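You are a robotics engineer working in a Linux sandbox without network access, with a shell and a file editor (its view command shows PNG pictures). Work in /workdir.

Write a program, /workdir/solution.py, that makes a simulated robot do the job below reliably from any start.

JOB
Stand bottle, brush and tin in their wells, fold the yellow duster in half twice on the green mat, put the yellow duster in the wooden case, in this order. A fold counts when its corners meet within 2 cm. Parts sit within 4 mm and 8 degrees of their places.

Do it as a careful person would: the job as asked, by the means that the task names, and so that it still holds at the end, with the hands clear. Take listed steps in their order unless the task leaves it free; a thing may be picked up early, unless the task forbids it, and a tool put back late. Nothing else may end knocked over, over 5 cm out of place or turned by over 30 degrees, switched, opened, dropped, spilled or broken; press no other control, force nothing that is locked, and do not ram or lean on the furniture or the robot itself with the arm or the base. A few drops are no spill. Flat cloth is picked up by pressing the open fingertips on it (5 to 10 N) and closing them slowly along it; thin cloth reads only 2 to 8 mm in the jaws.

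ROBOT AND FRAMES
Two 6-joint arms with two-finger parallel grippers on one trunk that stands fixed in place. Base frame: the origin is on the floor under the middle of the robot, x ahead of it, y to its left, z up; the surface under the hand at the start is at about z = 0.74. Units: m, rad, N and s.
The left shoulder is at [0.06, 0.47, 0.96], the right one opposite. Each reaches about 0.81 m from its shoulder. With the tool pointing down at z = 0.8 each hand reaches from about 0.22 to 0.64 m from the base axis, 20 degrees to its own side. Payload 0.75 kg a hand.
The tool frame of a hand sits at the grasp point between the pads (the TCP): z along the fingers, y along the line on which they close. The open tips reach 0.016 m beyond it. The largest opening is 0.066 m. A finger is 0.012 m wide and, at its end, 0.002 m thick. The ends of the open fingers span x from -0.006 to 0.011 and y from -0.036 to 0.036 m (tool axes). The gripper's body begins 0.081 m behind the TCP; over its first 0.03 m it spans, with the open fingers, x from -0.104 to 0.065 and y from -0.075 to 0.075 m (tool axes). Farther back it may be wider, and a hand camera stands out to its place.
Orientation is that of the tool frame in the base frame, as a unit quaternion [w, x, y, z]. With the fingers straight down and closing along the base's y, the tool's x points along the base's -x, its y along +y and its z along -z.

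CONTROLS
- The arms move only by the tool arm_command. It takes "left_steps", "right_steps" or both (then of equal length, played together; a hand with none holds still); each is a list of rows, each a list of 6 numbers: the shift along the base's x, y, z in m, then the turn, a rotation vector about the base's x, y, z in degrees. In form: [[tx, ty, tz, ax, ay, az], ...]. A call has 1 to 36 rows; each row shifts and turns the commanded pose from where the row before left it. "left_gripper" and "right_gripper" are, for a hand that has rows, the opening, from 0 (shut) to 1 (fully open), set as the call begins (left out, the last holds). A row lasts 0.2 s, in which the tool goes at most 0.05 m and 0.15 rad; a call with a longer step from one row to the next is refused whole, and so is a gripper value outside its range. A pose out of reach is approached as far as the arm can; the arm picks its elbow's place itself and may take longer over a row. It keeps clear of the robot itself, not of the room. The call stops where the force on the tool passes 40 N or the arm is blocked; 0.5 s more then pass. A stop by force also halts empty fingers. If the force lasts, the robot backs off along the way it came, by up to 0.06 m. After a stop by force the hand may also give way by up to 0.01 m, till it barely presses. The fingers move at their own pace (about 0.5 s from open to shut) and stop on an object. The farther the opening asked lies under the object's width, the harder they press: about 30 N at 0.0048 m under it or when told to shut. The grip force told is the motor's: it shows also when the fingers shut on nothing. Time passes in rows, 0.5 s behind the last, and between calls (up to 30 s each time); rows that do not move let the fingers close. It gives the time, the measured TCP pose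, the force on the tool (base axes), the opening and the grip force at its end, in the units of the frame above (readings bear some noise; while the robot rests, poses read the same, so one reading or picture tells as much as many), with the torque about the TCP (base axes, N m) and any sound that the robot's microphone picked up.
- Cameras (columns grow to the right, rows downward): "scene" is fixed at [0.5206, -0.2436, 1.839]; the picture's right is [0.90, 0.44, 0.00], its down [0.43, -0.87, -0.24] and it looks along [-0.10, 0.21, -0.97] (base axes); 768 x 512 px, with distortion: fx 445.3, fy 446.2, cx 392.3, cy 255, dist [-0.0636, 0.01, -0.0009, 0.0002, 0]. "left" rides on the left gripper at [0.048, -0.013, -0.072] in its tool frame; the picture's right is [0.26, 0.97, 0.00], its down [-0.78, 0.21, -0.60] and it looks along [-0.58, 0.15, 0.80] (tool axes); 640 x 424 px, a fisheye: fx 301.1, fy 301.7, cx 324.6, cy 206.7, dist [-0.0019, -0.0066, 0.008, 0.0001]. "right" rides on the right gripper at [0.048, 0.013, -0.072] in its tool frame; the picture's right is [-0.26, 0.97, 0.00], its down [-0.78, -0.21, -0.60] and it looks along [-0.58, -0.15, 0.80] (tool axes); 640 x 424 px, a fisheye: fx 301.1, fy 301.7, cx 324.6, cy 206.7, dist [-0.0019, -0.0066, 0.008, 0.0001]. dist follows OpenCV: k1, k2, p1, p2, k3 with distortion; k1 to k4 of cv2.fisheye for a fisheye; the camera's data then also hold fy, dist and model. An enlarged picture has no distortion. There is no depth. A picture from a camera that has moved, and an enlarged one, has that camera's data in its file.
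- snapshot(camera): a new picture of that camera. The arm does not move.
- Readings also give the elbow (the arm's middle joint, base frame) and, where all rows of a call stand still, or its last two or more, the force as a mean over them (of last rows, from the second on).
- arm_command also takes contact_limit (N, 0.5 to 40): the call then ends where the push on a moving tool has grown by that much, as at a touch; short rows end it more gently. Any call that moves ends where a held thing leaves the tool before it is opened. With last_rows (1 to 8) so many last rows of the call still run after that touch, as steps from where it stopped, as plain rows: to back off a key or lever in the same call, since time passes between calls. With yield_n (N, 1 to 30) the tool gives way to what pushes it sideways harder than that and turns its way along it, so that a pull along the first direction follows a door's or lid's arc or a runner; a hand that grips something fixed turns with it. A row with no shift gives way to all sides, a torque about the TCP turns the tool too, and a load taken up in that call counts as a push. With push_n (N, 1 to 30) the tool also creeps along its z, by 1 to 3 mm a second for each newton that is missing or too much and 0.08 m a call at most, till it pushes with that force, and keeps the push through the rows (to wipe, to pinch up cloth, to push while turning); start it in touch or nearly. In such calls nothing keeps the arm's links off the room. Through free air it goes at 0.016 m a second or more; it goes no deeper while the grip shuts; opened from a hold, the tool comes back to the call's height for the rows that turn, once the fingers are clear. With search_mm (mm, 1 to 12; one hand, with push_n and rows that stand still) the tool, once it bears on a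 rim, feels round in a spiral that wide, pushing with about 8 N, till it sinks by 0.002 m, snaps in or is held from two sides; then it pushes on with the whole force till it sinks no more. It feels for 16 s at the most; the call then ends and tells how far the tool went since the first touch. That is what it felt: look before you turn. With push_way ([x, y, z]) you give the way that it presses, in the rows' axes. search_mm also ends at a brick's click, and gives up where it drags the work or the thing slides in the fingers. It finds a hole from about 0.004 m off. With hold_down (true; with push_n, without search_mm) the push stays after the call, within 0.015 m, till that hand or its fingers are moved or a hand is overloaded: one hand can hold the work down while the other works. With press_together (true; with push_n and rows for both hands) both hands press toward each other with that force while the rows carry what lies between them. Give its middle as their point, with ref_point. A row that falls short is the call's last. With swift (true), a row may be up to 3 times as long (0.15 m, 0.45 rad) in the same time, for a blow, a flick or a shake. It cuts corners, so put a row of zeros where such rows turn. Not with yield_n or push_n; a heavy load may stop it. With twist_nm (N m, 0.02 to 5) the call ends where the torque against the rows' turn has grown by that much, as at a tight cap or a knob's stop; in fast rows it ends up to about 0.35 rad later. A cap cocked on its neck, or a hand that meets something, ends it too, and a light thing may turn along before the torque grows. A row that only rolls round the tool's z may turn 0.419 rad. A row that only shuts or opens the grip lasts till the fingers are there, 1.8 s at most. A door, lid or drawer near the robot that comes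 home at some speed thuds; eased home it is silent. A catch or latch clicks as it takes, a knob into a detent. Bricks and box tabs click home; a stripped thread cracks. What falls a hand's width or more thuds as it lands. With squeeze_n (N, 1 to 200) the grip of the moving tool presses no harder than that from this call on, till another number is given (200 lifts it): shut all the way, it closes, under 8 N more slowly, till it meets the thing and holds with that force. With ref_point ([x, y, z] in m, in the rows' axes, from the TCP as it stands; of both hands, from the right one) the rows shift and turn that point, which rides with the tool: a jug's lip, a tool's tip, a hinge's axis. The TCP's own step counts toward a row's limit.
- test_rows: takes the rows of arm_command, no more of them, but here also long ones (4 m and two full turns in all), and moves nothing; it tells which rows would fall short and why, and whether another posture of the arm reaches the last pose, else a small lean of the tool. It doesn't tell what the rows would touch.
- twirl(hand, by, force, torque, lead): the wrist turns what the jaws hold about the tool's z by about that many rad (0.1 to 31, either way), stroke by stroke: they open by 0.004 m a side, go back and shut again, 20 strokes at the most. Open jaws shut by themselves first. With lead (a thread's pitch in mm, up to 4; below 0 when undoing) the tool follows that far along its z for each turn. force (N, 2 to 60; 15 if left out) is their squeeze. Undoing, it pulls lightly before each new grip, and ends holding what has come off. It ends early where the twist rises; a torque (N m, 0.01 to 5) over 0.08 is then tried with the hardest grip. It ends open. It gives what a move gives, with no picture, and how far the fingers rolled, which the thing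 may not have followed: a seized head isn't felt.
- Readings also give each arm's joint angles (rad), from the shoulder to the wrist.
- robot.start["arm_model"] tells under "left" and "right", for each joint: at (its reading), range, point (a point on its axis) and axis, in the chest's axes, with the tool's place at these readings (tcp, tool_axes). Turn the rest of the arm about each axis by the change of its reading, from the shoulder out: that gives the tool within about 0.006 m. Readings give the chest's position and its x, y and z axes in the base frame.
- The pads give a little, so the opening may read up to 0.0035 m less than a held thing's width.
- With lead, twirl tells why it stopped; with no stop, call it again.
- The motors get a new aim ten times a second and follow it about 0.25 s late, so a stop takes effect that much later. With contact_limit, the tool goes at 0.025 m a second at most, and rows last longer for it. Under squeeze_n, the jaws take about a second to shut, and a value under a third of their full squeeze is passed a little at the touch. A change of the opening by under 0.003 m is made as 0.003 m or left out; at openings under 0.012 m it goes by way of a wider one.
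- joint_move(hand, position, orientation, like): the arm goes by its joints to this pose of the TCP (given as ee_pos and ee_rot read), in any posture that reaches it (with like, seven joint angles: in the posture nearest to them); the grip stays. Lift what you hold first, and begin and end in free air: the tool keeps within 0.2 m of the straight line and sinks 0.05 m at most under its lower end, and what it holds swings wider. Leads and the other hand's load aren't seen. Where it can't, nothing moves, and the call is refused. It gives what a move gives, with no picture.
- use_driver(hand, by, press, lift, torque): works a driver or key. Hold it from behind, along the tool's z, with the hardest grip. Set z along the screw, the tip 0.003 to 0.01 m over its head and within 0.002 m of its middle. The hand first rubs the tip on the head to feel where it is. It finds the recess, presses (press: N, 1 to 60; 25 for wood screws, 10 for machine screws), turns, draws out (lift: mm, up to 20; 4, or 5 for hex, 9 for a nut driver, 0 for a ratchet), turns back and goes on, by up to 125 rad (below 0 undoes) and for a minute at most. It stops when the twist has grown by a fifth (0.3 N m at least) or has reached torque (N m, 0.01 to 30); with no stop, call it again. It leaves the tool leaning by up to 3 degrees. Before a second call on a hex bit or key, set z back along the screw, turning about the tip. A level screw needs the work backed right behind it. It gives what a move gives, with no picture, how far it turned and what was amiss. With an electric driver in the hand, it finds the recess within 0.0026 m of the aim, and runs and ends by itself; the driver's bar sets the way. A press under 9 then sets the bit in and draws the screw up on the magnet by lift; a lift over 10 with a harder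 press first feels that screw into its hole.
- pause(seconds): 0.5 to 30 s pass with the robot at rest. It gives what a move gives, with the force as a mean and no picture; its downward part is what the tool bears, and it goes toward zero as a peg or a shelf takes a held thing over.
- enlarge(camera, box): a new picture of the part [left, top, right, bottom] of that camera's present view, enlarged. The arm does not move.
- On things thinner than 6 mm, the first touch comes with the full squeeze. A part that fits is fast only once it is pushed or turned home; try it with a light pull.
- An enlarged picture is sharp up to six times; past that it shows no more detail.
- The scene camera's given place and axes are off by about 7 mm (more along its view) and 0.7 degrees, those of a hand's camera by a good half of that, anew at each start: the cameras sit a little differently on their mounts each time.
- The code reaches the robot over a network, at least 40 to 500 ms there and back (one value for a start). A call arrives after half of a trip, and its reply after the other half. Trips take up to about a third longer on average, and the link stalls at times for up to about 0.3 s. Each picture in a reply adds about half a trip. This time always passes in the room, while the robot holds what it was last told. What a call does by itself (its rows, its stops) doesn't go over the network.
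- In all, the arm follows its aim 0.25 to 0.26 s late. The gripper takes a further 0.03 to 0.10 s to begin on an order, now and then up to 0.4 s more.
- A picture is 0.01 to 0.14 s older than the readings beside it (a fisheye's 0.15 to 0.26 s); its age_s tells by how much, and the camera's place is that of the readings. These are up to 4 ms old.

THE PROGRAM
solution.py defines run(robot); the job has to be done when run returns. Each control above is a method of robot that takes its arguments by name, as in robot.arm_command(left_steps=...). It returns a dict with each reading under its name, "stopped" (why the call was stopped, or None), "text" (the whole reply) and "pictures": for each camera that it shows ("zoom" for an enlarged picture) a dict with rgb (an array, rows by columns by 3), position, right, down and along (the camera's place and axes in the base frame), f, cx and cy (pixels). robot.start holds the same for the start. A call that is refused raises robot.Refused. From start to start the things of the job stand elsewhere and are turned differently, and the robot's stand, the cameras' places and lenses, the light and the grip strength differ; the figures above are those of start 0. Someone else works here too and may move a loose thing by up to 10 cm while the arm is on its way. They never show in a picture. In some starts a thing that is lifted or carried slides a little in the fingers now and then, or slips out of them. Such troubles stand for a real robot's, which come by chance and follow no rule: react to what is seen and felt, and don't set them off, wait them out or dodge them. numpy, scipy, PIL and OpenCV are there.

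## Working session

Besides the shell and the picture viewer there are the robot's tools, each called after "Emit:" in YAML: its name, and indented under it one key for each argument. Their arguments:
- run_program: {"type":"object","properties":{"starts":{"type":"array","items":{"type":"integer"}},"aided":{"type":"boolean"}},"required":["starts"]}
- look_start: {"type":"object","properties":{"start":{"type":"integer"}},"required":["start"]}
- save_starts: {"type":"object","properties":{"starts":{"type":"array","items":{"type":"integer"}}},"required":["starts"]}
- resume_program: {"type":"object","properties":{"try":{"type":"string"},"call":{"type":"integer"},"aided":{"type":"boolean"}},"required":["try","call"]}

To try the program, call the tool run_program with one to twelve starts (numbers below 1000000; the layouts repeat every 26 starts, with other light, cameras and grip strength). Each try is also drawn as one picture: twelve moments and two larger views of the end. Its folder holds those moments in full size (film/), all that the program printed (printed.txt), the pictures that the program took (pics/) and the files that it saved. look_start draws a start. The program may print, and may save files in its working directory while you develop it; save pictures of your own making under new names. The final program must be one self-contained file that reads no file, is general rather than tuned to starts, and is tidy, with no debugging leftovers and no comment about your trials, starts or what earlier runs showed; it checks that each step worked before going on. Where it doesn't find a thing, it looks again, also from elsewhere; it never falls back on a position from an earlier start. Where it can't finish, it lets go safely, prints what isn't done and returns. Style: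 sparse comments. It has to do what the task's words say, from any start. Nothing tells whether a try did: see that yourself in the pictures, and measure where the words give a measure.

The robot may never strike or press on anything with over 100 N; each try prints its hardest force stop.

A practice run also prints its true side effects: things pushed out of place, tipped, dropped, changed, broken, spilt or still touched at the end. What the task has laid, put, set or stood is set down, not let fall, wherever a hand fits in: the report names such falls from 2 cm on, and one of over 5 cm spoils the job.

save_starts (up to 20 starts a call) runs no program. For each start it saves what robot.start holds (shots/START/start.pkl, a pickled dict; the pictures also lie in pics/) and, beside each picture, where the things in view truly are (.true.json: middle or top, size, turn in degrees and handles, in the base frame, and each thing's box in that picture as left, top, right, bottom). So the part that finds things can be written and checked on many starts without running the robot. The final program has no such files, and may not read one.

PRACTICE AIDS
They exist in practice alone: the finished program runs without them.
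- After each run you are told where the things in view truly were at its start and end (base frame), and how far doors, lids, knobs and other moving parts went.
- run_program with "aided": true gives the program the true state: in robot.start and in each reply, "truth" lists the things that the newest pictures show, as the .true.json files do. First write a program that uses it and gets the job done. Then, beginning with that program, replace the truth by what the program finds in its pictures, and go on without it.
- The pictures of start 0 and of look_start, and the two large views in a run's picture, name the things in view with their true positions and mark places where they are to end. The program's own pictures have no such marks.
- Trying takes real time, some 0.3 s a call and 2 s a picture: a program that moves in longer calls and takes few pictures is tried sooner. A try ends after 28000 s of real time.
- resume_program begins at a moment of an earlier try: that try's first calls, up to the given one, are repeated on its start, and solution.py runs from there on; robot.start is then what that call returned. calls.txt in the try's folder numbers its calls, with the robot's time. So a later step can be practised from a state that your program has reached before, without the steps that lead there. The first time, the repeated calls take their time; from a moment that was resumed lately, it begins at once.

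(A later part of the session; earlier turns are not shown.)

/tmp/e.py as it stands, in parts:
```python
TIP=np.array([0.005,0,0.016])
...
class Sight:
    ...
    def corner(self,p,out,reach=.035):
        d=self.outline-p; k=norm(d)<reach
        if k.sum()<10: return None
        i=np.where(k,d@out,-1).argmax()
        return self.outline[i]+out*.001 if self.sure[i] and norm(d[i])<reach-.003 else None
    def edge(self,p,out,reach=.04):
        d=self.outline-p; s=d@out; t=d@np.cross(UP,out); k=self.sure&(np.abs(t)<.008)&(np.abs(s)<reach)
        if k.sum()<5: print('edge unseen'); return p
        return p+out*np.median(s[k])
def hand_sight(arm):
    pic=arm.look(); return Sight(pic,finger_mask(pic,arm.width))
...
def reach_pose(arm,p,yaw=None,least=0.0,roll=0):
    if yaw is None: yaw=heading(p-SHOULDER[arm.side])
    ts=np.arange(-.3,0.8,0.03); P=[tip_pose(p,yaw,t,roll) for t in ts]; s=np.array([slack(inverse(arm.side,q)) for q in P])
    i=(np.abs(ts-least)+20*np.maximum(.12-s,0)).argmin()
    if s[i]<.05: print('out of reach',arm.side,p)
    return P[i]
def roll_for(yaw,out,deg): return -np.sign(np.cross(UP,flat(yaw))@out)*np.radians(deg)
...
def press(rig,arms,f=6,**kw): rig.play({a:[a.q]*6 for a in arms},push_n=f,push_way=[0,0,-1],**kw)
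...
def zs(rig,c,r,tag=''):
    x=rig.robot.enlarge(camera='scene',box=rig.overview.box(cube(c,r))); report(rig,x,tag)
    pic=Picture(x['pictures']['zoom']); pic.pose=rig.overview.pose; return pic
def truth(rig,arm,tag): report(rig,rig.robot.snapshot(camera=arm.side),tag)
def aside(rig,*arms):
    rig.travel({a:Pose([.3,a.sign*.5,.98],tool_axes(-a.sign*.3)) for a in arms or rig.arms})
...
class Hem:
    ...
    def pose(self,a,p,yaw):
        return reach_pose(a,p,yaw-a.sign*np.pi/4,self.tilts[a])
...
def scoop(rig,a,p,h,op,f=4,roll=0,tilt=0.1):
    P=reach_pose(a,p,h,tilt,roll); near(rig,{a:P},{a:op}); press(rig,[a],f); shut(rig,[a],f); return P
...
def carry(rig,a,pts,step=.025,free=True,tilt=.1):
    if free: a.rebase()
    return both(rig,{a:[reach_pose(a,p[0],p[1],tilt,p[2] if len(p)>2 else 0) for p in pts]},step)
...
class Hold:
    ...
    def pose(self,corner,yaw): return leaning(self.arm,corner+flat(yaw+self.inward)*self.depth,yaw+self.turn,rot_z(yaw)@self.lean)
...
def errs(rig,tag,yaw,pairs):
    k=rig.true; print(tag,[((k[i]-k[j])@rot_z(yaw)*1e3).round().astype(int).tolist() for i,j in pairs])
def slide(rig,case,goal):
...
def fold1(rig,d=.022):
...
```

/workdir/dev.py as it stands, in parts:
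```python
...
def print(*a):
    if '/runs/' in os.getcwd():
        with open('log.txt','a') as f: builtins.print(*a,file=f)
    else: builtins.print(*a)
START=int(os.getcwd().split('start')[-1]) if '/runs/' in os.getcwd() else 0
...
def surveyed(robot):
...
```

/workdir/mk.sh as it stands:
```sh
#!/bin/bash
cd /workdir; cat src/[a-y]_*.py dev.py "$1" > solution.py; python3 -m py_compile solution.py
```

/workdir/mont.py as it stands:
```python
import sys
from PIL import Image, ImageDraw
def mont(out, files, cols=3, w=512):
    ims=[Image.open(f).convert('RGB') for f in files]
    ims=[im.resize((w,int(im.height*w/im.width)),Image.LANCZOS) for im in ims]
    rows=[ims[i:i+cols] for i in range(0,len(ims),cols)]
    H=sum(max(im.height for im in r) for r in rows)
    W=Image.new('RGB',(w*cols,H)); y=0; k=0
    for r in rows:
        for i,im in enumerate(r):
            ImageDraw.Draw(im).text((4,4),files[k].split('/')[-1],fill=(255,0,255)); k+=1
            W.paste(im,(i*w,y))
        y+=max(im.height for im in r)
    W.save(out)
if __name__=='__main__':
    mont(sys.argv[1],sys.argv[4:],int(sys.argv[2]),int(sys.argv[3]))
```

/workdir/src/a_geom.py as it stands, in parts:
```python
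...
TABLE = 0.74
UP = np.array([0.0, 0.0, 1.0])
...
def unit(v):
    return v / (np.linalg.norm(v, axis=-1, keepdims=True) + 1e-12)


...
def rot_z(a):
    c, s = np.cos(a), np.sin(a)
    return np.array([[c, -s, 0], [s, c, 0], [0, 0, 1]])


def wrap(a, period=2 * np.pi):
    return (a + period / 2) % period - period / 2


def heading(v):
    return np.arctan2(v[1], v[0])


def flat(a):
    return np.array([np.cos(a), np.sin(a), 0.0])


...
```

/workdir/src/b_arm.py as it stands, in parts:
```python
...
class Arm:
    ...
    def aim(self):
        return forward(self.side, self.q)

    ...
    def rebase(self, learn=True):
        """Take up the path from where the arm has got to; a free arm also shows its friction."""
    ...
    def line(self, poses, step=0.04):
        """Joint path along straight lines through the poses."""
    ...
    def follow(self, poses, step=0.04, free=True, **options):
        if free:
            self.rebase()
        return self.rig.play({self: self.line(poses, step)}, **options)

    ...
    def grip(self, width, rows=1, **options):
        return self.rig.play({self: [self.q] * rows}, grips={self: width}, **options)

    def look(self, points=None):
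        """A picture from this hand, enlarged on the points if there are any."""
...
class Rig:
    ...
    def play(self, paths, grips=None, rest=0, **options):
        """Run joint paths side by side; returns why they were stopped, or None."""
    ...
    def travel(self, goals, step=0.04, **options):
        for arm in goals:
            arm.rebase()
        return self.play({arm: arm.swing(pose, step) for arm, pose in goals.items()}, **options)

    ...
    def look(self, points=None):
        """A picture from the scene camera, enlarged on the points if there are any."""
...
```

Emit:
run_program:
  starts: [2,8,10,3,13,22,28,34,36,29,39,48]
  aided: true

```text
start 2: the program ran to its end; ended at 121 s after 64 calls; force stops 1, the hardest at 40 N; side effects: none; picture: runs/025_start2/film.png
truly, at the start (base frame, m): fluid bottle middle [0.62, 0.411, 0.782], turned -1.0 degrees; record brush middle [0.516, 0.405, 0.759], turned -2.0 degrees; putty tin middle [0.314, 0.382, 0.757], turned -145.0 degrees; yellow duster middle [0.555, -0.097, 0.74], its own corners [[0.384, 0.004, 0.741], [0.474, -0.271, 0.741], [0.717, -0.196, 0.741], [0.627, 0.078, 0.743]], 100% lying open; green mat top [0.435, 0.07, 0.74], turned 90.0 degrees; wooden case top [0.496, 0.21, 0.745], turned -90.0 degrees
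truly, at the end (base frame, m): fluid bottle middle [0.62, 0.411, 0.782], turned -1.0 degrees; record brush middle [0.493, 0.449, 0.759], turned 0.0 degrees; putty tin middle [0.308, 0.385, 0.757], turned -138.0 degrees; yellow duster middle [0.482, 0.042, 0.75], its own corners [[0.449, 0.148, 0.741], [0.429, 0.094, 0.741], [0.417, 0.088, 0.745], [0.393, 0.041, 0.745]], 32% lying open; green mat top [0.435, 0.07, 0.74], turned 90.0 degrees; wooden case top [0.428, 0.33, 0.745], turned -90.0 degrees; switch spacer middle [0.475, -0.568, 0.807], turned -90.0 degrees; switch spacer middle [0.475, -0.568, 0.783], turned -90.0 degrees; green wafer middle [0.475, -0.6, 0.795], turned -90.0 degrees; switch spacer middle [0.475, -0.632, 0.807], turned -90.0 degrees; switch spacer middle [0.475, -0.632, 0.783], turned -90.0 degrees; selector base middle [0.475, -0.6, 0.8], turned -90.0 degrees; scrap tray middle [0.49, -0.4, 0.752], turned -90.0 degrees; wooden case middle [0.457, 0.329, 0.755], turned -90.0 degrees; new wafer middle [0.45, -0.795, 0.765], turned -90.0 degrees; burnt wafer middle [0.61, -0.61, 0.743], turned -98.0 degrees

start 8: the program ran to its end; ended at 147 s after 90 calls; force stops 1, the hardest at 40 N; side effects: none; picture: runs/025_start8/film.png
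truly, at the start (base frame, m): fluid bottle middle [0.702, 0.256, 0.782], turned 22.0 degrees; record brush middle [0.578, 0.409, 0.759], turned -168.0 degrees; putty tin middle [0.467, 0.426, 0.757], turned 88.0 degrees; yellow duster middle [0.501, -0.119, 0.74], its own corners [[0.337, -0.006, 0.741], [0.408, -0.287, 0.741], [0.655, -0.23, 0.741], [0.584, 0.051, 0.743]], 100% lying open; green mat top [0.435, 0.07, 0.74], turned 90.0 degrees; wooden case top [0.496, 0.21, 0.745], turned -90.0 degrees; wooden case middle [0.525, 0.21, 0.755], turned -90.0 degrees
truly, at the end (base frame, m): fluid bottle middle [0.702, 0.256, 0.782], turned 22.0 degrees; record brush middle [0.567, 0.439, 0.759], turned 178.0 degrees; putty tin middle [0.464, 0.447, 0.757], turned 76.0 degrees; yellow duster middle [0.423, 0.327, 0.754], its own corners [[0.397, 0.407, 0.747], [0.382, 0.399, 0.772], [0.376, 0.398, 0.761], [0.388, 0.391, 0.75]], 24% lying open; green mat top [0.435, 0.07, 0.74], turned 90.0 degrees; wooden case top [0.431, 0.323, 0.745], turned -92.0 degrees; green wafer middle [0.475, -0.6, 0.795], turned -90.0 degrees; selector base middle [0.475, -0.6, 0.8], turned -90.0 degrees; scrap tray middle [0.49, -0.4, 0.752], turned -90.0 degrees; wooden case middle [0.46, 0.322, 0.755], turned -92.0 degrees; new wafer middle [0.45, -0.795, 0.765], turned -90.0 degrees; scale plate middle [0.545, -0.795, 0.764], turned -90.0 degrees

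start 10: the program ran to its end; ended at 126 s after 64 calls; force stops 0; side effects: none; picture: runs/025_start10/film.png
truly, at the start (base frame, m): fluid bottle middle [0.644, 0.43, 0.782], turned 54.0 degrees; record brush middle [0.479, 0.422, 0.759], turned 15.0 degrees; putty tin middle [0.575, 0.385, 0.757], turned -39.0 degrees; yellow duster middle [0.55, -0.104, 0.74], its own corners [[0.44, 0.063, 0.741], [0.401, -0.224, 0.741], [0.651, -0.264, 0.741], [0.691, 0.022, 0.743]], 100% lying open; green mat top [0.435, 0.07, 0.74], turned 90.0 degrees; wooden case top [0.496, 0.21, 0.745], turned -90.0 degrees; wooden case middle [0.525, 0.21, 0.755], turned -90.0 degrees
truly, at the end (base frame, m): fluid bottle middle [0.644, 0.43, 0.782], turned 54.0 degrees; record brush middle [0.475, 0.439, 0.759], turned -1.0 degrees; putty tin middle [0.564, 0.443, 0.757], turned -90.0 degrees; yellow duster middle [0.45, 0.008, 0.747], its own corners [[0.39, 0.106, 0.745], [0.379, 0.047, 0.757], [0.379, 0.051, 0.748], [0.376, -0.027, 0.741]], 30% lying open; green mat top [0.435, 0.07, 0.74], turned 90.0 degrees; wooden case top [0.431, 0.319, 0.745], turned -91.0 degrees; switch spacer middle [0.475, -0.568, 0.807], turned -90.0 degrees; switch spacer middle [0.475, -0.568, 0.783], turned -90.0 degrees; green wafer middle [0.475, -0.6, 0.795], turned -90.0 degrees; switch spacer middle [0.475, -0.632, 0.807], turned -90.0 degrees; selector base middle [0.475, -0.6, 0.8], turned -90.0 degrees; scrap tray middle [0.49, -0.4, 0.752], turned -90.0 degrees; wooden case middle [0.46, 0.319, 0.755], turned -91.0 degrees; new wafer middle [0.45, -0.795, 0.765], turned -90.0 degrees; burnt wafer middle [0.61, -0.61, 0.743], turned -98.0 degrees; scale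 plate middle [0.545, -0.795, 0.764], turned -90.0 degrees

start 3: the program ran to its end; ended at 130 s after 64 calls; force stops 0; side effects: none; picture: runs/025_start3/film.png
truly, at the start (base frame, m): fluid bottle middle [0.598, 0.371, 0.782], turned 158.0 degrees; record brush middle [0.685, 0.352, 0.759], turned 141.0 degrees; putty tin middle [0.308, 0.308, 0.757], turned 151.0 degrees; yellow duster middle [0.498, -0.175, 0.74], its own corners [[0.372, -0.02, 0.741], [0.362, -0.309, 0.741], [0.615, -0.323, 0.741], [0.625, -0.035, 0.743]], 100% lying open; green mat top [0.435, 0.02, 0.74], turned 90.0 degrees; wooden case top [0.496, 0.16, 0.745], turned -90.0 degrees
truly, at the end (base frame, m): fluid bottle middle [0.586, 0.44, 0.782], turned 104.0 degrees; record brush middle [0.685, 0.352, 0.759], turned 141.0 degrees; putty tin middle [0.305, 0.309, 0.757], turned 154.0 degrees; yellow duster middle [0.345, -0.118, 0.752], its own corners [[0.284, -0.038, 0.753], [0.343, -0.095, 0.751], [0.359, -0.132, 0.75], [0.248, -0.134, 0.741]], 25% lying open; green mat top [0.435, 0.02, 0.74], turned 90.0 degrees; wooden case top [0.426, 0.321, 0.745], turned -91.0 degrees; switch spacer middle [0.475, -0.618, 0.807], turned -90.0 degrees; switch spacer middle [0.475, -0.618, 0.783], turned -90.0 degrees; green wafer middle [0.475, -0.65, 0.795], turned -90.0 degrees; switch spacer middle [0.475, -0.682, 0.807], turned -90.0 degrees; scrap tray middle [0.49, -0.45, 0.752], turned -90.0 degrees; selector base middle [0.475, -0.65, 0.8], turned -90.0 degrees; wooden case middle [0.455, 0.321, 0.755], turned -91.0 degrees; burnt wafer middle [0.61, -0.66, 0.743], turned -98.0 degrees; new wafer middle [0.45, -0.845, 0.765], turned -90.0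 degrees

start 13: the program ran to its end; ended at 193 s after 90 calls; force stops 1, the hardest at 40 N; side effects: none; picture: runs/025_start13/film.png
truly, at the start (base frame, m): fluid bottle middle [0.661, 0.303, 0.782], turned -94.0 degrees; record brush middle [0.467, 0.367, 0.759], turned -27.0 degrees; putty tin middle [0.346, 0.286, 0.757], turned -169.0 degrees; yellow duster middle [0.499, -0.167, 0.74], its own corners [[0.367, -0.018, 0.741], [0.369, -0.307, 0.741], [0.622, -0.31, 0.741], [0.62, -0.021, 0.743]], 100% lying open; green mat top [0.435, 0.02, 0.74], turned 90.0 degrees; wooden case top [0.496, 0.16, 0.745], turned -90.0 degrees; wooden case middle [0.525, 0.16, 0.755], turned -90.0 degrees
truly, at the end (base frame, m): fluid bottle middle [0.661, 0.303, 0.782], turned -94.0 degrees; record brush middle [0.437, 0.473, 0.759], turned -23.0 degrees; putty tin middle [0.308, 0.304, 0.757], turned -108.0 degrees; yellow duster middle [0.425, 0.314, 0.759], its own corners [[0.361, 0.271, 0.747], [0.373, 0.406, 0.754], [0.38, 0.409, 0.753], [0.362, 0.364, 0.754]], 27% lying open; green mat top [0.435, 0.02, 0.74], turned 90.0 degrees; wooden case top [0.429, 0.324, 0.745], turned -90.0 degrees; switch spacer middle [0.475, -0.618, 0.807], turned -90.0 degrees; switch spacer middle [0.475, -0.618, 0.783], turned -90.0 degrees; green wafer middle [0.475, -0.65, 0.795], turned -90.0 degrees; scrap tray middle [0.49, -0.45, 0.752], turned -90.0 degrees; switch spacer middle [0.475, -0.682, 0.807], turned -90.0 degrees; selector base middle [0.475, -0.65, 0.8], turned -90.0 degrees; wooden case middle [0.458, 0.324, 0.755], turned -90.0 degrees; burnt wafer middle [0.61, -0.66, 0.743], turned -98.0 degrees; new wafer middle [0.45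, -0.845, 0.765], turned -90.0 degrees

start 22: the program ran to its end; ended at 132 s after 64 calls; force stops 0; side effects: none; picture: runs/025_start22/film.png
truly, at the start (base frame, m): fluid bottle middle [0.701, 0.239, 0.782], turned -169.0 degrees; record brush middle [0.372, 0.361, 0.759], turned 133.0 degrees; putty tin middle [0.455, 0.34, 0.757], turned 44.0 degrees; yellow duster middle [0.549, -0.145, 0.74], its own corners [[0.435, 0.018, 0.741], [0.403, -0.27, 0.741], [0.655, -0.303, 0.741], [0.686, -0.015, 0.743]], 100% lying open; green mat top [0.435, 0.02, 0.74], turned 90.0 degrees; wooden case top [0.496, 0.16, 0.745], turned -90.0 degrees; wooden case middle [0.525, 0.16, 0.755], turned -90.0 degrees
truly, at the end (base frame, m): fluid bottle middle [0.701, 0.239, 0.782], turned -169.0 degrees; record brush middle [0.328, 0.467, 0.759], turned 145.0 degrees; putty tin middle [0.419, 0.475, 0.757], turned 23.0 degrees; yellow duster middle [0.473, 0.017, 0.748], its own corners [[0.408, 0.106, 0.746], [0.406, 0.072, 0.746], [0.397, 0.064, 0.745], [0.402, 0.019, 0.744]], 29% lying open; green mat top [0.435, 0.02, 0.74], turned 90.0 degrees; wooden case top [0.432, 0.326, 0.745], turned -91.0 degrees; green wafer middle [0.475, -0.65, 0.795], turned -90.0 degrees; scrap tray middle [0.49, -0.45, 0.752], turned -90.0 degrees; switch spacer middle [0.475, -0.682, 0.807], turned -90.0 degrees; selector base middle [0.475, -0.65, 0.8], turned -90.0 degrees; wooden case middle [0.461, 0.325, 0.755], turned -91.0 degrees; new wafer middle [0.45, -0.845, 0.765], turned -90.0 degrees

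start 28: the program ran to its end; ended at 129 s after 70 calls; force stops 1, the hardest at 40 N; side effects: none; picture: runs/025_start28/film.png
truly, at the start (base frame, m): fluid bottle middle [0.62, 0.411, 0.782], turned -1.0 degrees; record brush middle [0.516, 0.405, 0.759], turned -2.0 degrees; putty tin middle [0.314, 0.382, 0.757], turned -145.0 degrees; yellow duster middle [0.555, -0.097, 0.74], its own corners [[0.384, 0.004, 0.741], [0.474, -0.27, 0.741], [0.717, -0.196, 0.741], [0.627, 0.078, 0.743]], 100% lying open; green mat top [0.435, 0.07, 0.74], turned 90.0 degrees; wooden case top [0.496, 0.21, 0.745], turned -90.0 degrees; wooden case middle [0.525, 0.21, 0.755], turned -90.0 degrees
truly, at the end (base frame, m): fluid bottle middle [0.62, 0.411, 0.782], turned -1.0 degrees; record brush middle [0.494, 0.45, 0.759], turned 0.0 degrees; putty tin middle [0.306, 0.386, 0.757], turned -135.0 degrees; yellow duster middle [0.468, 0.01, 0.746], its own corners [[0.403, 0.083, 0.745], [0.393, 0.05, 0.741], [0.387, 0.049, 0.748], [0.382, 0.011, 0.742]], 28% lying open; green mat top [0.435, 0.07, 0.74], turned 90.0 degrees; wooden case top [0.427, 0.33, 0.745], turned -90.0 degrees; switch spacer middle [0.475, -0.568, 0.807], turned -90.0 degrees; switch spacer middle [0.475, -0.568, 0.783], turned -90.0 degrees; green wafer middle [0.475, -0.6, 0.795], turned -90.0 degrees; switch spacer middle [0.475, -0.632, 0.807], turned -90.0 degrees; selector base middle [0.475, -0.6, 0.8], turned -90.0 degrees; scrap tray middle [0.49, -0.4, 0.752], turned -90.0 degrees; wooden case middle [0.456, 0.33, 0.755], turned -90.0 degrees; new wafer middle [0.45, -0.795, 0.765], turned -90.0 degrees; burnt wafer middle [0.61, -0.61, 0.743], turned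 -98.0 degrees; scale plate middle [0.545, -0.795, 0.764], turned -90.0 degrees

start 34: the program ran to its end; ended at 129 s after 70 calls; force stops 1, the hardest at 40 N; side effects: none; picture: runs/025_start34/film.png
truly, at the start (base frame, m): fluid bottle middle [0.702, 0.256, 0.782], turned 22.0 degrees; record brush middle [0.578, 0.409, 0.759], turned -168.0 degrees; putty tin middle [0.467, 0.426, 0.757], turned 88.0 degrees; yellow duster middle [0.501, -0.119, 0.74], its own corners [[0.337, -0.006, 0.741], [0.408, -0.287, 0.741], [0.655, -0.23, 0.741], [0.584, 0.051, 0.743]], 100% lying open; green mat top [0.435, 0.07, 0.74], turned 90.0 degrees; wooden case top [0.496, 0.21, 0.745], turned -90.0 degrees; wooden case middle [0.525, 0.21, 0.755], turned -90.0 degrees
truly, at the end (base frame, m): fluid bottle middle [0.702, 0.256, 0.782], turned 22.0 degrees; record brush middle [0.566, 0.439, 0.759], turned 179.0 degrees; putty tin middle [0.462, 0.447, 0.757], turned 72.0 degrees; yellow duster middle [0.445, -0.051, 0.75], its own corners [[0.386, -0.106, 0.76], [0.514, -0.158, 0.765], [0.424, -0.025, 0.757], [0.427, 0.009, 0.741]], 31% lying open; green mat top [0.435, 0.07, 0.74], turned 90.0 degrees; wooden case top [0.434, 0.322, 0.745], turned -91.0 degrees; selector base middle [0.475, -0.6, 0.8], turned -90.0 degrees; scrap tray middle [0.49, -0.4, 0.752], turned -90.0 degrees; wooden case middle [0.463, 0.322, 0.755], turned -91.0 degrees; new wafer middle [0.45, -0.795, 0.765], turned -90.0 degrees; burnt wafer middle [0.61, -0.61, 0.743], turned -98.0 degrees; scale plate middle [0.545, -0.795, 0.764], turned -90.0 degrees

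start 36: the program ran to its end; ended at 176 s after 90 calls; force stops 0; side effects: none; picture: runs/025_start36/film.png
truly, at the start (base frame, m): fluid bottle middle [0.644, 0.43, 0.782], turned 54.0 degrees; record brush middle [0.479, 0.422, 0.759], turned 15.0 degrees; putty tin middle [0.575, 0.385, 0.757], turned -39.0 degrees; yellow duster middle [0.55, -0.104, 0.74], its own corners [[0.44, 0.063, 0.741], [0.401, -0.224, 0.741], [0.651, -0.264, 0.741], [0.691, 0.022, 0.743]], 100% lying open; green mat top [0.435, 0.07, 0.74], turned 90.0 degrees; wooden case top [0.496, 0.21, 0.745], turned -90.0 degrees; wooden case middle [0.525, 0.21, 0.755], turned -90.0 degrees
truly, at the end (base frame, m): fluid bottle middle [0.644, 0.43, 0.782], turned 54.0 degrees; record brush middle [0.475, 0.438, 0.759], turned -1.0 degrees; putty tin middle [0.564, 0.442, 0.757], turned -89.0 degrees; yellow duster middle [0.441, 0.315, 0.759], its own corners [[0.436, 0.381, 0.746], [0.391, 0.392, 0.746], [0.4, 0.397, 0.746], [0.392, 0.375, 0.746]], 22% lying open; green mat top [0.435, 0.07, 0.74], turned 90.0 degrees; wooden case top [0.428, 0.319, 0.745], turned -91.0 degrees; switch spacer middle [0.475, -0.568, 0.807], turned -90.0 degrees; switch spacer middle [0.475, -0.568, 0.783], turned -90.0 degrees; green wafer middle [0.475, -0.6, 0.795], turned -90.0 degrees; selector base middle [0.475, -0.6, 0.8], turned -90.0 degrees; scrap tray middle [0.49, -0.4, 0.752], turned -90.0 degrees; wooden case middle [0.457, 0.319, 0.755], turned -91.0 degrees; new wafer middle [0.45, -0.795, 0.765], turned -90.0 degrees; burnt wafer middle [0.61, -0.61, 0.743], turned -98.0 degrees

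start 29: the program ran to its end; ended at 132 s after 80 calls; force stops 0; side effects: none; picture: runs/025_start29/film.png
truly, at the start (base frame, m): fluid bottle middle [0.598, 0.371, 0.782], turned 158.0 degrees; record brush middle [0.685, 0.352, 0.759], turned 141.0 degrees; putty tin middle [0.308, 0.308, 0.757], turned 151.0 degrees; yellow duster middle [0.498, -0.175, 0.74], its own corners [[0.372, -0.02, 0.741], [0.362, -0.309, 0.741], [0.615, -0.323, 0.741], [0.625, -0.035, 0.743]], 100% lying open; green mat top [0.435, 0.02, 0.74], turned 90.0 degrees; wooden case top [0.496, 0.16, 0.745], turned -90.0 degrees
truly, at the end (base frame, m): fluid bottle middle [0.586, 0.444, 0.782], turned 100.0 degrees; record brush middle [0.685, 0.352, 0.759], turned 141.0 degrees; putty tin middle [0.304, 0.309, 0.757], turned 155.0 degrees; yellow duster middle [0.441, 0.275, 0.758], its own corners [[0.398, 0.243, 0.746], [0.386, 0.368, 0.746], [0.355, 0.389, 0.755], [0.424, 0.194, 0.741]], 41% lying open; green mat top [0.435, 0.02, 0.74], turned 90.0 degrees; wooden case top [0.425, 0.324, 0.745], turned -90.0 degrees; switch spacer middle [0.475, -0.618, 0.807], turned -90.0 degrees; switch spacer middle [0.475, -0.618, 0.783], turned -90.0 degrees; green wafer middle [0.475, -0.65, 0.795], turned -90.0 degrees; switch spacer middle [0.475, -0.682, 0.807], turned -90.0 degrees; scrap tray middle [0.49, -0.45, 0.752], turned -90.0 degrees; selector base middle [0.475, -0.65, 0.8], turned -90.0 degrees; wooden case middle [0.454, 0.324, 0.755], turned -90.0 degrees; burnt wafer middle [0.61, -0.66, 0.743], turned -98.0 degrees; new wafer middle [0.45, -0.845, 0.765], turned -90.0 degrees

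start 39: the program ran to its end; ended at 94 s after 54 calls; force stops 0; side effects: none; picture: runs/025_start39/film.png
truly, at the start (base frame, m): fluid bottle middle [0.661, 0.303, 0.782], turned -94.0 degrees; record brush middle [0.467, 0.367, 0.759], turned -27.0 degrees; putty tin middle [0.346, 0.286, 0.757], turned -169.0 degrees; yellow duster middle [0.499, -0.167, 0.74], its own corners [[0.367, -0.018, 0.741], [0.369, -0.307, 0.741], [0.622, -0.31, 0.741], [0.62, -0.021, 0.743]], 100% lying open; green mat top [0.435, 0.02, 0.74], turned 90.0 degrees; wooden case top [0.496, 0.16, 0.745], turned -90.0 degrees; wooden case middle [0.525, 0.16, 0.755], turned -90.0 degrees
truly, at the end (base frame, m): fluid bottle middle [0.661, 0.303, 0.782], turned -94.0 degrees; record brush middle [0.437, 0.472, 0.759], turned -23.0 degrees; putty tin middle [0.308, 0.304, 0.757], turned -109.0 degrees; yellow duster middle [0.454, 0.06, 0.746], its own corners [[0.458, 0.147, 0.741], [0.475, 0.161, 0.746], [0.369, 0.122, 0.742], [0.455, 0.141, 0.741]], 34% lying open; green mat top [0.435, 0.02, 0.74], turned 90.0 degrees; wooden case top [0.429, 0.325, 0.745], turned -90.0 degrees; switch spacer middle [0.475, -0.618, 0.807], turned -90.0 degrees; switch spacer middle [0.475, -0.618, 0.783], turned -90.0 degrees; green wafer middle [0.475, -0.65, 0.795], turned -90.0 degrees; switch spacer middle [0.475, -0.682, 0.807], turned -90.0 degrees; scrap tray middle [0.49, -0.45, 0.752], turned -90.0 degrees; selector base middle [0.475, -0.65, 0.8], turned -90.0 degrees; wooden case middle [0.458, 0.324, 0.755], turned -90.0 degrees; burnt wafer middle [0.61, -0.66, 0.743], turned -98.0 degrees; new wafer middle [0.45, -0.845, 0.765], turned -90.0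 degrees

start 48: the program ran to its end; ended at 107 s after 60 calls; force stops 0; side effects: none; picture: runs/025_start48/film.png
truly, at the start (base frame, m): fluid bottle middle [0.701, 0.239, 0.782], turned -169.0 degrees; record brush middle [0.372, 0.361, 0.759], turned 133.0 degrees; putty tin middle [0.455, 0.34, 0.757], turned 44.0 degrees; yellow duster middle [0.549, -0.145, 0.74], its own corners [[0.435, 0.018, 0.741], [0.403, -0.27, 0.741], [0.655, -0.303, 0.741], [0.686, -0.015, 0.743]], 100% lying open; green mat top [0.435, 0.02, 0.74], turned 90.0 degrees; wooden case top [0.496, 0.16, 0.745], turned -90.0 degrees; wooden case middle [0.525, 0.16, 0.755], turned -90.0 degrees
truly, at the end (base frame, m): fluid bottle middle [0.701, 0.239, 0.782], turned -169.0 degrees; record brush middle [0.338, 0.471, 0.759], turned 125.0 degrees; putty tin middle [0.418, 0.473, 0.757], turned 22.0 degrees; yellow duster middle [0.446, 0.042, 0.745], its own corners [[0.467, 0.153, 0.741], [0.443, 0.132, 0.741], [0.336, 0.067, 0.741], [0.476, 0.133, 0.741]], 37% lying open; green mat top [0.435, 0.02, 0.74], turned 90.0 degrees; wooden case top [0.431, 0.324, 0.745], turned -91.0 degrees; green wafer middle [0.475, -0.65, 0.795], turned -90.0 degrees; switch spacer middle [0.475, -0.682, 0.807], turned -90.0 degrees; scrap tray middle [0.49, -0.45, 0.752], turned -90.0 degrees; selector base middle [0.475, -0.65, 0.8], turned -90.0 degrees; wooden case middle [0.46, 0.323, 0.755], turned -91.0 degrees; new wafer middle [0.45, -0.845, 0.765], turned -90.0 degrees
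```

```bash
cd /workdir; cat > lg.py <<'E'
import sys,re,glob,os
run=sys.argv[1]; skip=tuple(sys.argv[2].split(',')) if len(sys.argv)>2 else ('@',)
rows=[]
for d in glob.glob(f'runs/{run}_start*'):
    out=[]
    for l in open(d+'/log.txt'):
        l=l.strip()
        if ' top ' in l: l=re.sub(r' w \[.*\]\] top 0\.',' z',l).replace(' open','')
        if l.startswith(skip): continue
        l=l.replace(', ',',').replace('],[',';').replace('[','').replace(']','')
        out.append(l[:130] if not l.startswith('STOP') else l[:45])
    m=re.search(r'variant (\d+)',' '.join(out)); rows.append((int(m.group(1)) if m else 0,d.split('start')[1]+' '+'|'.join(out)))
for _,r in sorted(rows): print(r)
E
python3 lg.py 025 "FOLD1,w [,tail"; f=""; for s in 2 8 10 3 13 22 28 34 36; do f="$f $(ls runs/025_start$s/pics/*zoom.png | sed -n 4p)"; done; for s in 29 39 48; do f="$f $(ls runs/025_start$s/pics/*zoom.png | sed -n 4p)"; done; python3 mont.py v/a.png 4 400 $f
```

```text
2 variant 0|hang w 0.0015,0.0017 425,185,1012;241,-6,992;247,15,755;485,167,801 top 1.019 0.2 AD 220 BC 238 max 356|e1 -4,7,5;-4,12,0|w 0.0021 0.0336 span 0.05878684027338284|hang 7,-5,2;-47,8,26|comb 53,78,16|draped 75,95,-4;6,-7,-1|down 75,95,-4;45,38,9;38,44,11|w 0.0019 0.0336|FOLD2 z78 0.32 AD 121 BC 14 max 121|e2 89,81,-4;52,37,-4;39,36,0
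8 variant 1|hang w 0.0017,0.0016 433,183,1015;242,-8,1005;240,-11,785;454,175,799 top 1.022 0.15 AD 217 BC 220 max 357|e1 0,-4,2;13,9,1|w 0.002 0.0017 span 0.08235943421379255|hang 10,-9,4;7,24,7|comb 5,15,-3|draped 6,15,-6;10,-10,2|down 6,17,-5;17,0,6;7,10,6|w 0.002 0.0017|FOLD2 z762 0.26 AD 21 BC 14 max 21|e2 11,17,-3;12,0,0;4,8,9|etake l t 128.5 0.434 0.047 0.758 err  1.6 -2.5  1.9 -0.8 -0.   0.1 F -9.1,10.1,8.6 w 0.004|z 19. 54. 41. 26.|hang2 z992 0.13 AD 18 BC 17 max 39|CASE z776 0.24 AD 19 BC 13 max 30
10 variant 2|hang w 0.0016,0.0019 424,177,1012;236,-11,999;239,-19,778;412,191,794 top 1.019 0.18 AD 219 BC 221 max 357|e1 -9,-6,3;11,-5,3|w 0.0026 0.0019 span 0.07764751667791044|hang 6,-3,2;-29,13,32|comb 23,71,4|draped 47,91,0;6,-3,2|down 48,94,1;33,51,9;27,54,7|w 0.0026 0.0019|FOLD2 z773 0.3 AD 134 BC 10 max 134|e2 59,120,4;28,68,16;30,72,7
3 variant 3|hang w 0.001,0.0017 423,174,1008;242,-13,993;235,-29,787;459,148,794 top 1.015 0.22 AD 219 BC 207 max 354|e1 -13,-13,4;8,6,1|w 0.0023 0.0017 span 0.08266231744189687|hang 8,-6,-2;1,12,5|comb 2,13,5|STOP stopped in row 6 (left hand): the held t|draped 81,84,0;59,88,54|down 72,72,10;104,-3,11;103,-42,7|w 0.0 0.0017|FOLD2 z789 0.25 AD 103 BC 40 max 120|e2 67,78,12;103,4,10;105,-36,9
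13 variant 4|hang w 0.0017,0.0019 423,184,1004;239,-6,997;241,-17,775;405,186,786 top 1.011 0.17 AD 219 BC 222 max 355|e1 -15,-9,2;7,-3,2|w 0.0025 0.0019 span 0.08213401208322987|hang 2,-4,-6;-5,17,17|comb 15,33,-2|draped 16,35,-3;1,-4,-7|down 17,35,-1;14,19,17;14,23,24|w 0.0025 0.0019|FOLD2 z762 0.27 AD 41 BC 8 max 41|e2 17,37,-3;15,26,1;9,27,6|etake l t 167.1 0.4   0.006 0.759 err  1.1 -0.2  2.7 -0.6  0.2  0.2 F -7.5,7.6,8.4 w 0.0027|z  1. 51. 33. 33.|hang2 z982 0.14 AD 202 BC 17 max 209|CASE z799 0.27 AD 93 BC 8 max 139
22 variant 5|hang w 0.0016,0.0021 427,183,1004;250,-15,997;236,-9,775;413,190,784 top 1.011 0.19 AD 221 BC 223 max 355|e1 -1,-3,1;6,8,1|w 0.0025 0.0016 span 0.08215167012487057|hang 7,-2,2;-1,12,-2|comb 29,60,28|draped 17,64,-2;6,-3,3|down 17,64,1;9,30,10;2,33,10|w 0.0024 0.0016|FOLD2 z773 0.29 AD 87 BC 12 max 87|e2 35,80,2;22,48,2;11,44,1
28 variant 6|retry right 0.0082 2.9,2.2,1.4|hang w 0.0018,0.0018 420,176,1012;241,-5,999;235,-7,776;467,156,801 top 1.018 0.19 AD 217 BC 223 max 351|e1 -2,-2,5;-5,16,0|w 0.003 0.0018 span 0.06672854871533981|hang 5,-8,-7;29,61,18|comb 41,47,0|draped 40,60,-2;5,-8,-8|down 40,60,-1;27,26,11;21,35,18|w 0.003 0.0016|FOLD2 z765 0.28 AD 75 BC 9 max 75|e2 44,60,3;24,33,-1;18,34,6
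34 variant 7|retry right 0.0418 -1.1,-1.5,-0.8|hang w 0.0022,0.0018 429,164,1027;243,5,1001;244,7,771;480,153,811 top 1.027 0.21 AD 222 BC 230 max 353|e1 5,-20,20;12,2,9|w 0.002 0.0018 span 0.07714452201437935|hang 37,-16,-45;-9,-146,-39|comb -62,-103,13|draped -76,-100,16;32,-41,-64|down -80,-96,18;30,-180,40;-23,-45,19|w 0.002 0.0016|FOLD2 z778 0.31 AD 124 BC 161 max 190|e2 -78,-94,19;24,-187,24;-14,-31,16
36 variant 8|hang w 0.002,0.002 422,186,1005;237,-14,998;242,-17,775;466,162,794 top 1.013 0.17 AD 217 BC 223 max 356|e1 -10,-5,3;8,4,2|w 0.0023 0.002 span 0.07924733117433001|hang 4,-5,6;4,3,-6|comb 23,35,-4|draped 3,22,-4;4,-6,4|down 5,24,-4;18,-1,29;13,4,24|w 0.0023 0.002|FOLD2 z765 0.26 AD 26 BC 13 max 27|e2 4,25,-3;12,16,14;14,23,3|etake l t 153.2 0.407 0.016 0.76  err   3.9 -11.8   3.7 -2.4 -1.2 -0.4 F 0.5,-3.2,7.7 w 0.0031|z 12. 39. 32. 26.|hang2 z972 0.1 AD 15 BC 7 max 25|CASE z797 0.22 AD 44 BC 10 max 46
29 variant 9|hang w 0.0017,0.0 422,178,1012;242,-15,1003;253,-30,758;453,173,790 top 1.016 0.16 AD 224 BC 246 max 369|e1 11,5,7;1,9,6|etake l t 82.6  0.322 -0.065  0.757 err  2.5 -5.9  0.9 -2.  -0.5 -0.1 F 3.5,-9.4,11.9 w 0.002|FOLD2 z775 0.28 AD 11 BC 15 max 34|e2 10,-5,0;31,-12,0;19,-5,3|etake l t 113.0 0.484 0.13  0.758 err 4.  2.1 2.2  0.1 -0.2 -0.9 F 8.4,-0.9,12.1 w 0.0046|z  1.  3. 29.  1.|hang2 z98 0.19 AD 55 BC 29 max 251|CASE z79 0.41 AD 56 BC 39 max 207
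39 variant 10|hang w 0.0017,0.0017 424,182,1009;245,-9,996;250,-26,778;416,184,792 top 1.016 0.16 AD 217 BC 219 max 356|e1 6,5,4;9,-4,0|etake l t 78.7  0.338 -0.08   0.76  err -1.7 -8.8  3.4 -1.9 -0.6 -0.2 F 4.0,-17.1,7.7 w 0.0042|FOLD2 z766 0.34 AD 7 BC 113 max 113|e2 6,2,0;28,-2,5;-71,53,1
48 variant 11|retry right 0.0097 -4.4,-1.3,8.0|hang w 0.002,0.0022 423,173,1010;246,-8,1019;237,-32,786;446,160,789 top 1.022 0.17 AD 223 BC 234 max 356|e1 -25,-20,0;0,5,18|etake l t 92.1  0.333 -0.101  0.761 err -1.6 -1.4  3.9 -0.9 -0.8 -0.4 F 3.1,-15.9,4.5 w 0.0016|FOLD2 z769 0.37 AD 22 BC 125 max 157|e2 10,19,0;-21,25,0;-138,69,0
```

View /workdir/v/a.png

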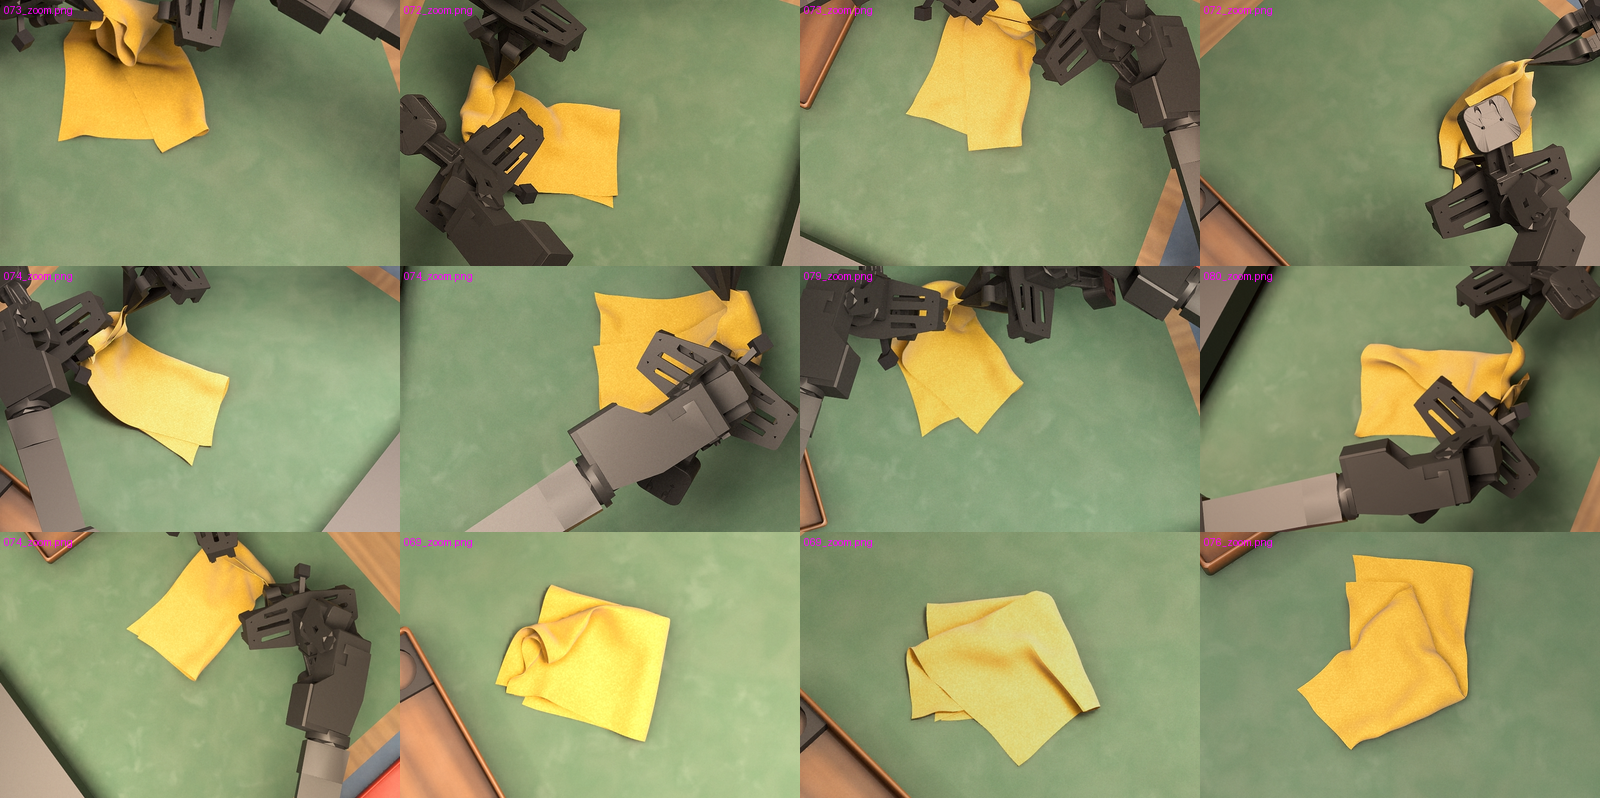

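```bash
cd /workdir; f=""; for s in 29 39 48; do ls runs/025_start$s/pics/*left.png | tr '\n' ' ' | sed 's/runs[^ ]*pics.//g'; echo; done; f="$(ls runs/025_start29/pics/*left.png | sed -n 4,7p) $(ls runs/025_start39/pics/*left.png | tail -4) $(ls runs/025_start48/pics/*left.png | tail -4)"; python3 mont.py v/a.png 4 440 $f
```

```text
000_left.png 015_left.png 026_left.png 031_left.png 047_left.png 059_left.png 063_left.png 065_left.png 071_left.png 083_left.png 085_left.png 086_left.png 089_left.png 091_left.png 096_left.png 
000_left.png 015_left.png 026_left.png 031_left.png 047_left.png 059_left.png 063_left.png 065_left.png 
000_left.png 014_left.png 034_left.png 039_left.png 054_left.png 066_left.png 070_left.png 072_left.png 
```

View /workdir/v/a.png

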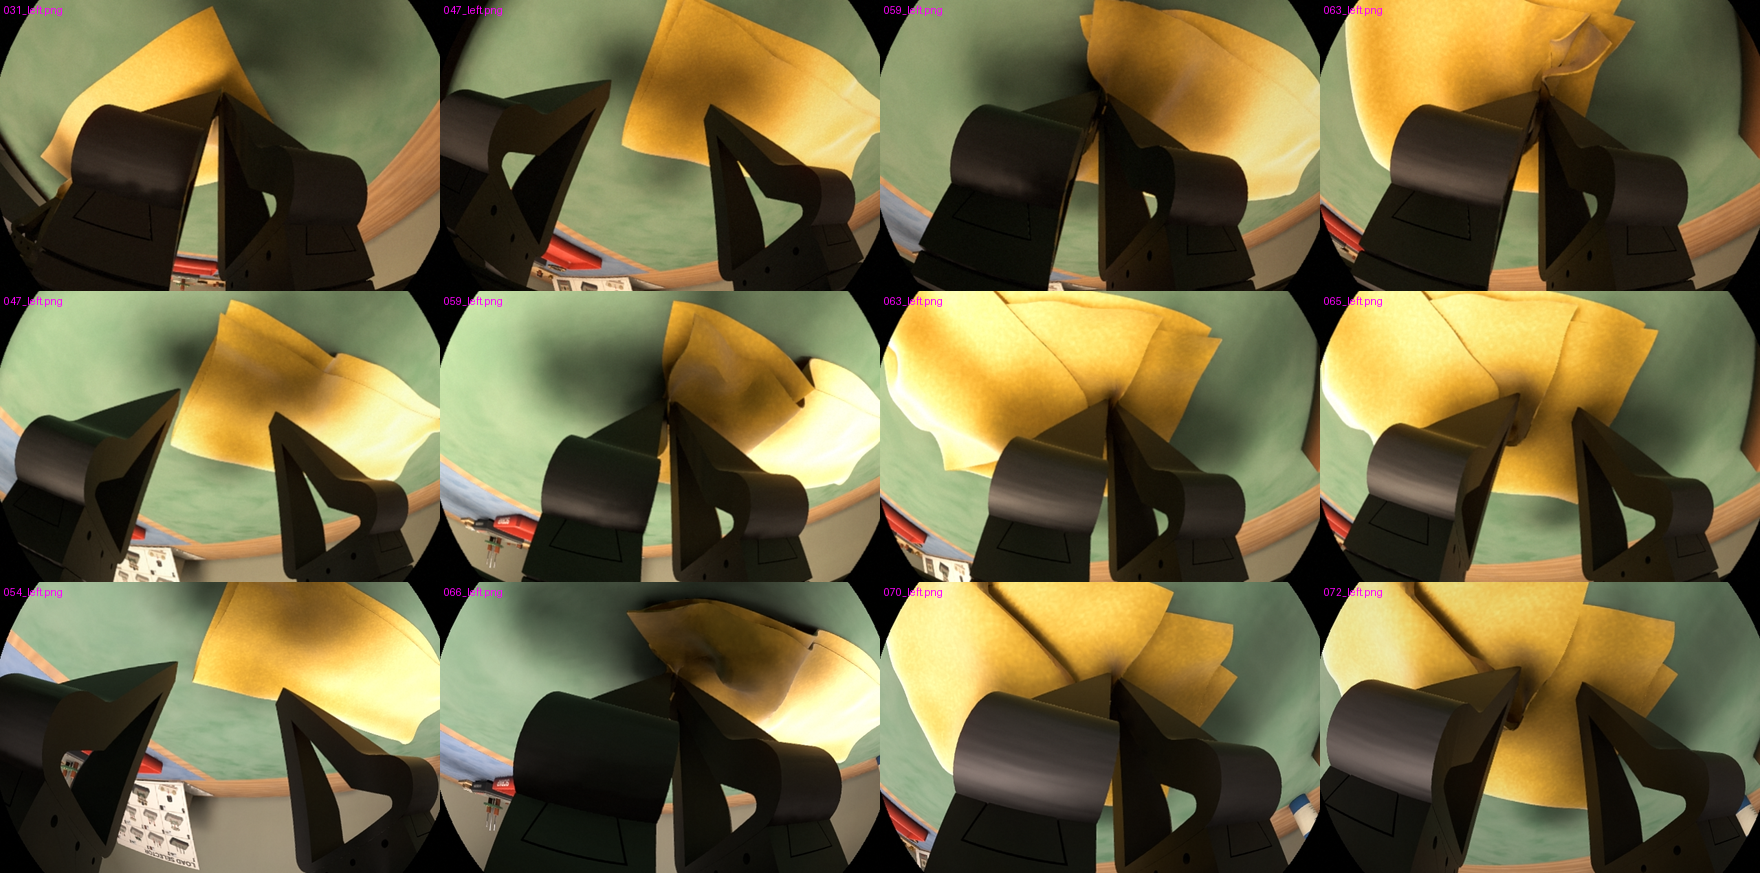

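```bash
cd /workdir; cat > cl6.py <<'E'
def tipz(a,side):
    P=a.pose; t=P@np.array([[.0035,s*a.width/2,.016] for s in (1,-1)]); t=t[np.argsort(-(t@side))]; return (t[:,2]-TABLE)*1e3
def level_roll(rig,a,at,inward,op):
    z=[]
    for r,i in ((9,1),(-4,0)):
        P=at(r); a.follow([P+UP*.016,P+UP*.008],.006,free=False,grips={a:op}); press(rig,[a],5); z.append(tipz(a,inward)[i])
    a.follow([P+UP*.014],.01,free=False); print('tips',np.round(z,1)); return (z[1]-z[0])/1e3
def edge_take(rig,a,E,inward,h,outer,inner,f,extra=.0007,shift=1,film=False,steps=4):
    op=outer+inner
    def at(t,r): return reach_pose(a,E+inward*(inner-op/2+shift*op*t/2),h,0,roll_for(h,-inward,r))
    a.follow([at(0,9)+UP*.02],grips={a:op}); a.rebase()
    dz=level_roll(rig,a,lambda r:at(0,r),inward,op)+extra
    roll=lambda t: np.degrees(np.clip(dz/max(op*(1-t),.02),-.2,.2))
    a.rebase(); a.follow([at(0,roll(0))+UP*.012,at(0,roll(0))+UP*.005],.005); press(rig,[a],f); z=a.aim.p[2]-at(0,roll(0)).p[2]; out=[tipz(a,inward)]
    for t in np.linspace(0,1,steps+1)[1:]:
        if film: a.look()
        rig.play({a:a.line([at(t,roll(t))+UP*z],.02)[-1:]*3},grips={a:op*(1-t)},push_n=f,push_way=[0,0,-1],squeeze_n=200); out.append(tipz(a,inward))
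    a.grip(0,1); print('etake',np.round(out,1).tolist(),a.width,((a.pose@TIP-E)@inward*1e3).round()); return E+inward*(inner-op/2+shift*op/2)
def heights(rig,tag): truth(rig,rig.left,''); print(tag,((rig.true[:,2]-TABLE)*1e3).round().astype(int).tolist())
def carry_edge(rig,T,e1,e2,home,lat,inner,f):
    L=rig.left; k=np.array([T(i) for i in range(4)]); m=k.mean(0); d1,d2=(k-m)@e1,(k-m)@e2
    if np.ptp(d1)>.04 or np.ptp(d2)>.04: return
    E=m+e1*d1.min()+e2*(d2.max()+lat); h=wrap(heading(e1)+np.pi/2+.9,np.pi)-.9
    rig.travel({L:reach_pose(L,E+e1*.02,h)+UP*.05},grips={L:.06},rest=1); L.look()
    p=edge_take(rig,L,E,e1,h,.009,inner,f)
    dg=unit(e1+e2); turn=wrap(-np.pi/4-heading(dg)); n=.165; g=flat(-np.pi/4); o=home+[-.092,.065,.005]+rot_z(turn)@(p-m)
    carry(rig,L,[(p+UP*.05,h)],.008,False,0); heights(rig,'z4')
    t=h+turn; carry(rig,L,[(p+dg*.03+UP*.12,h),(p+UP*(n+.05),h),(o+g*(n-.02)+UP*(n+.05),t)],.02,True,0)
    carry(rig,L,[(o+g*(n-.03)+UP*(n-.01),t),(o+g*(n-.09)+UP*(n-.05),t),(o+g*.02+UP*.04,t),(o+UP*.008,t)],.02,True,0)
    out=-rot_z(turn)@e1
    for w in (.015,.04): L.follow([reach_pose(L,o+UP*.008+out*w/2,t)],.01,grips={L:w})
    L.follow([L.aim+UP*.07],.015); aside(rig,L); zs(rig,home+[-.02,0,0],[.12,.12,0],'CASE')
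E
cat > e18.py <<'E'
def run(robot):
    rig,case=surveyed(robot); L,R=rig.arms; q=np.pi/4
    V=[2,8,10,3,13,22,28,34,36,29,39,48].index(START); print('variant',V); G=V%4; rel=V//4
    home=np.array([.46,.33,TABLE]); slide(rig,case,home); aside(rig)
    k,T=fold1(rig)
    S1,S0,F0,F1=k; s=unit(S1-S0+F1-F0); v=np.cross(s,UP); h=heading(v); lat=.04
    if G<3:
        inner=[.026,.034,.03][G]; E=S0+unit(F0-S0)*lat
        rig.travel({L:reach_pose(L,E+s*.015,h)+UP*.05},grips={L:.05},rest=1); E=hand_sight(L).edge(E,-s)
        p=edge_take(rig,L,E,s,h,.009,inner,6,shift=[1,1,0][G],film=rel==0); h0=h
    else:
        al=.5; h0=h+al; dg=flat(h0); cl=flat(h0+2*q)
        rig.travel({L:reach_pose(L,S0+dg*.02,h0)+UP*.05},grips={L:.066},rest=1); K=hand_sight(L).corner(S0,-unit(s+v)); K=S0 if K is None else K
        d=.022; p=K+dg*d+cl*d*(1/np.tan(al)-np.tan(al))/2; scoop(rig,L,p,h0,.066,6); inner=.035; lat=.012; print('w',L.width)
    carry(rig,L,[(p+UP*.015,h0)],.008,False,0); b=S1+v*lat-s*(inner+.005)
    P=[(p+(b-p)*(1-np.cos(t*np.pi))/2+UP*(.014+.1*np.sin(t*np.pi)),h) for t in np.linspace(0,1,9)[1:]]
    carry(rig,L,P[:3],.015,True,0); heights(rig,'z'); carry(rig,L,P[3:],.015,True,0); L.look()
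    L.grip([.03,.016,.04][rel],3); L.look()
    L.follow([[L.aim+s*.06,L.aim+s*.07+UP*.05],[L.aim+s*.05+UP*.025,L.aim+s*.06+UP*.06],[L.aim+UP*.06]][rel],.01); aside(rig)
    zs(rig,S1+(v-s)*.06,[.1,.1,0],'FOLD2'); errs(rig,'e2',heading(s),[(0,3),(1,3),(2,3)])
    carry_edge(rig,T,-s,v,home,.016,[.035,.046][V%2],6)
E
cat cl2.py cl3.py cl4.py cl5.py cl6.py e18.py > /tmp/e.py && ./mk.sh /tmp/e.py
```

```text
(no output)
```

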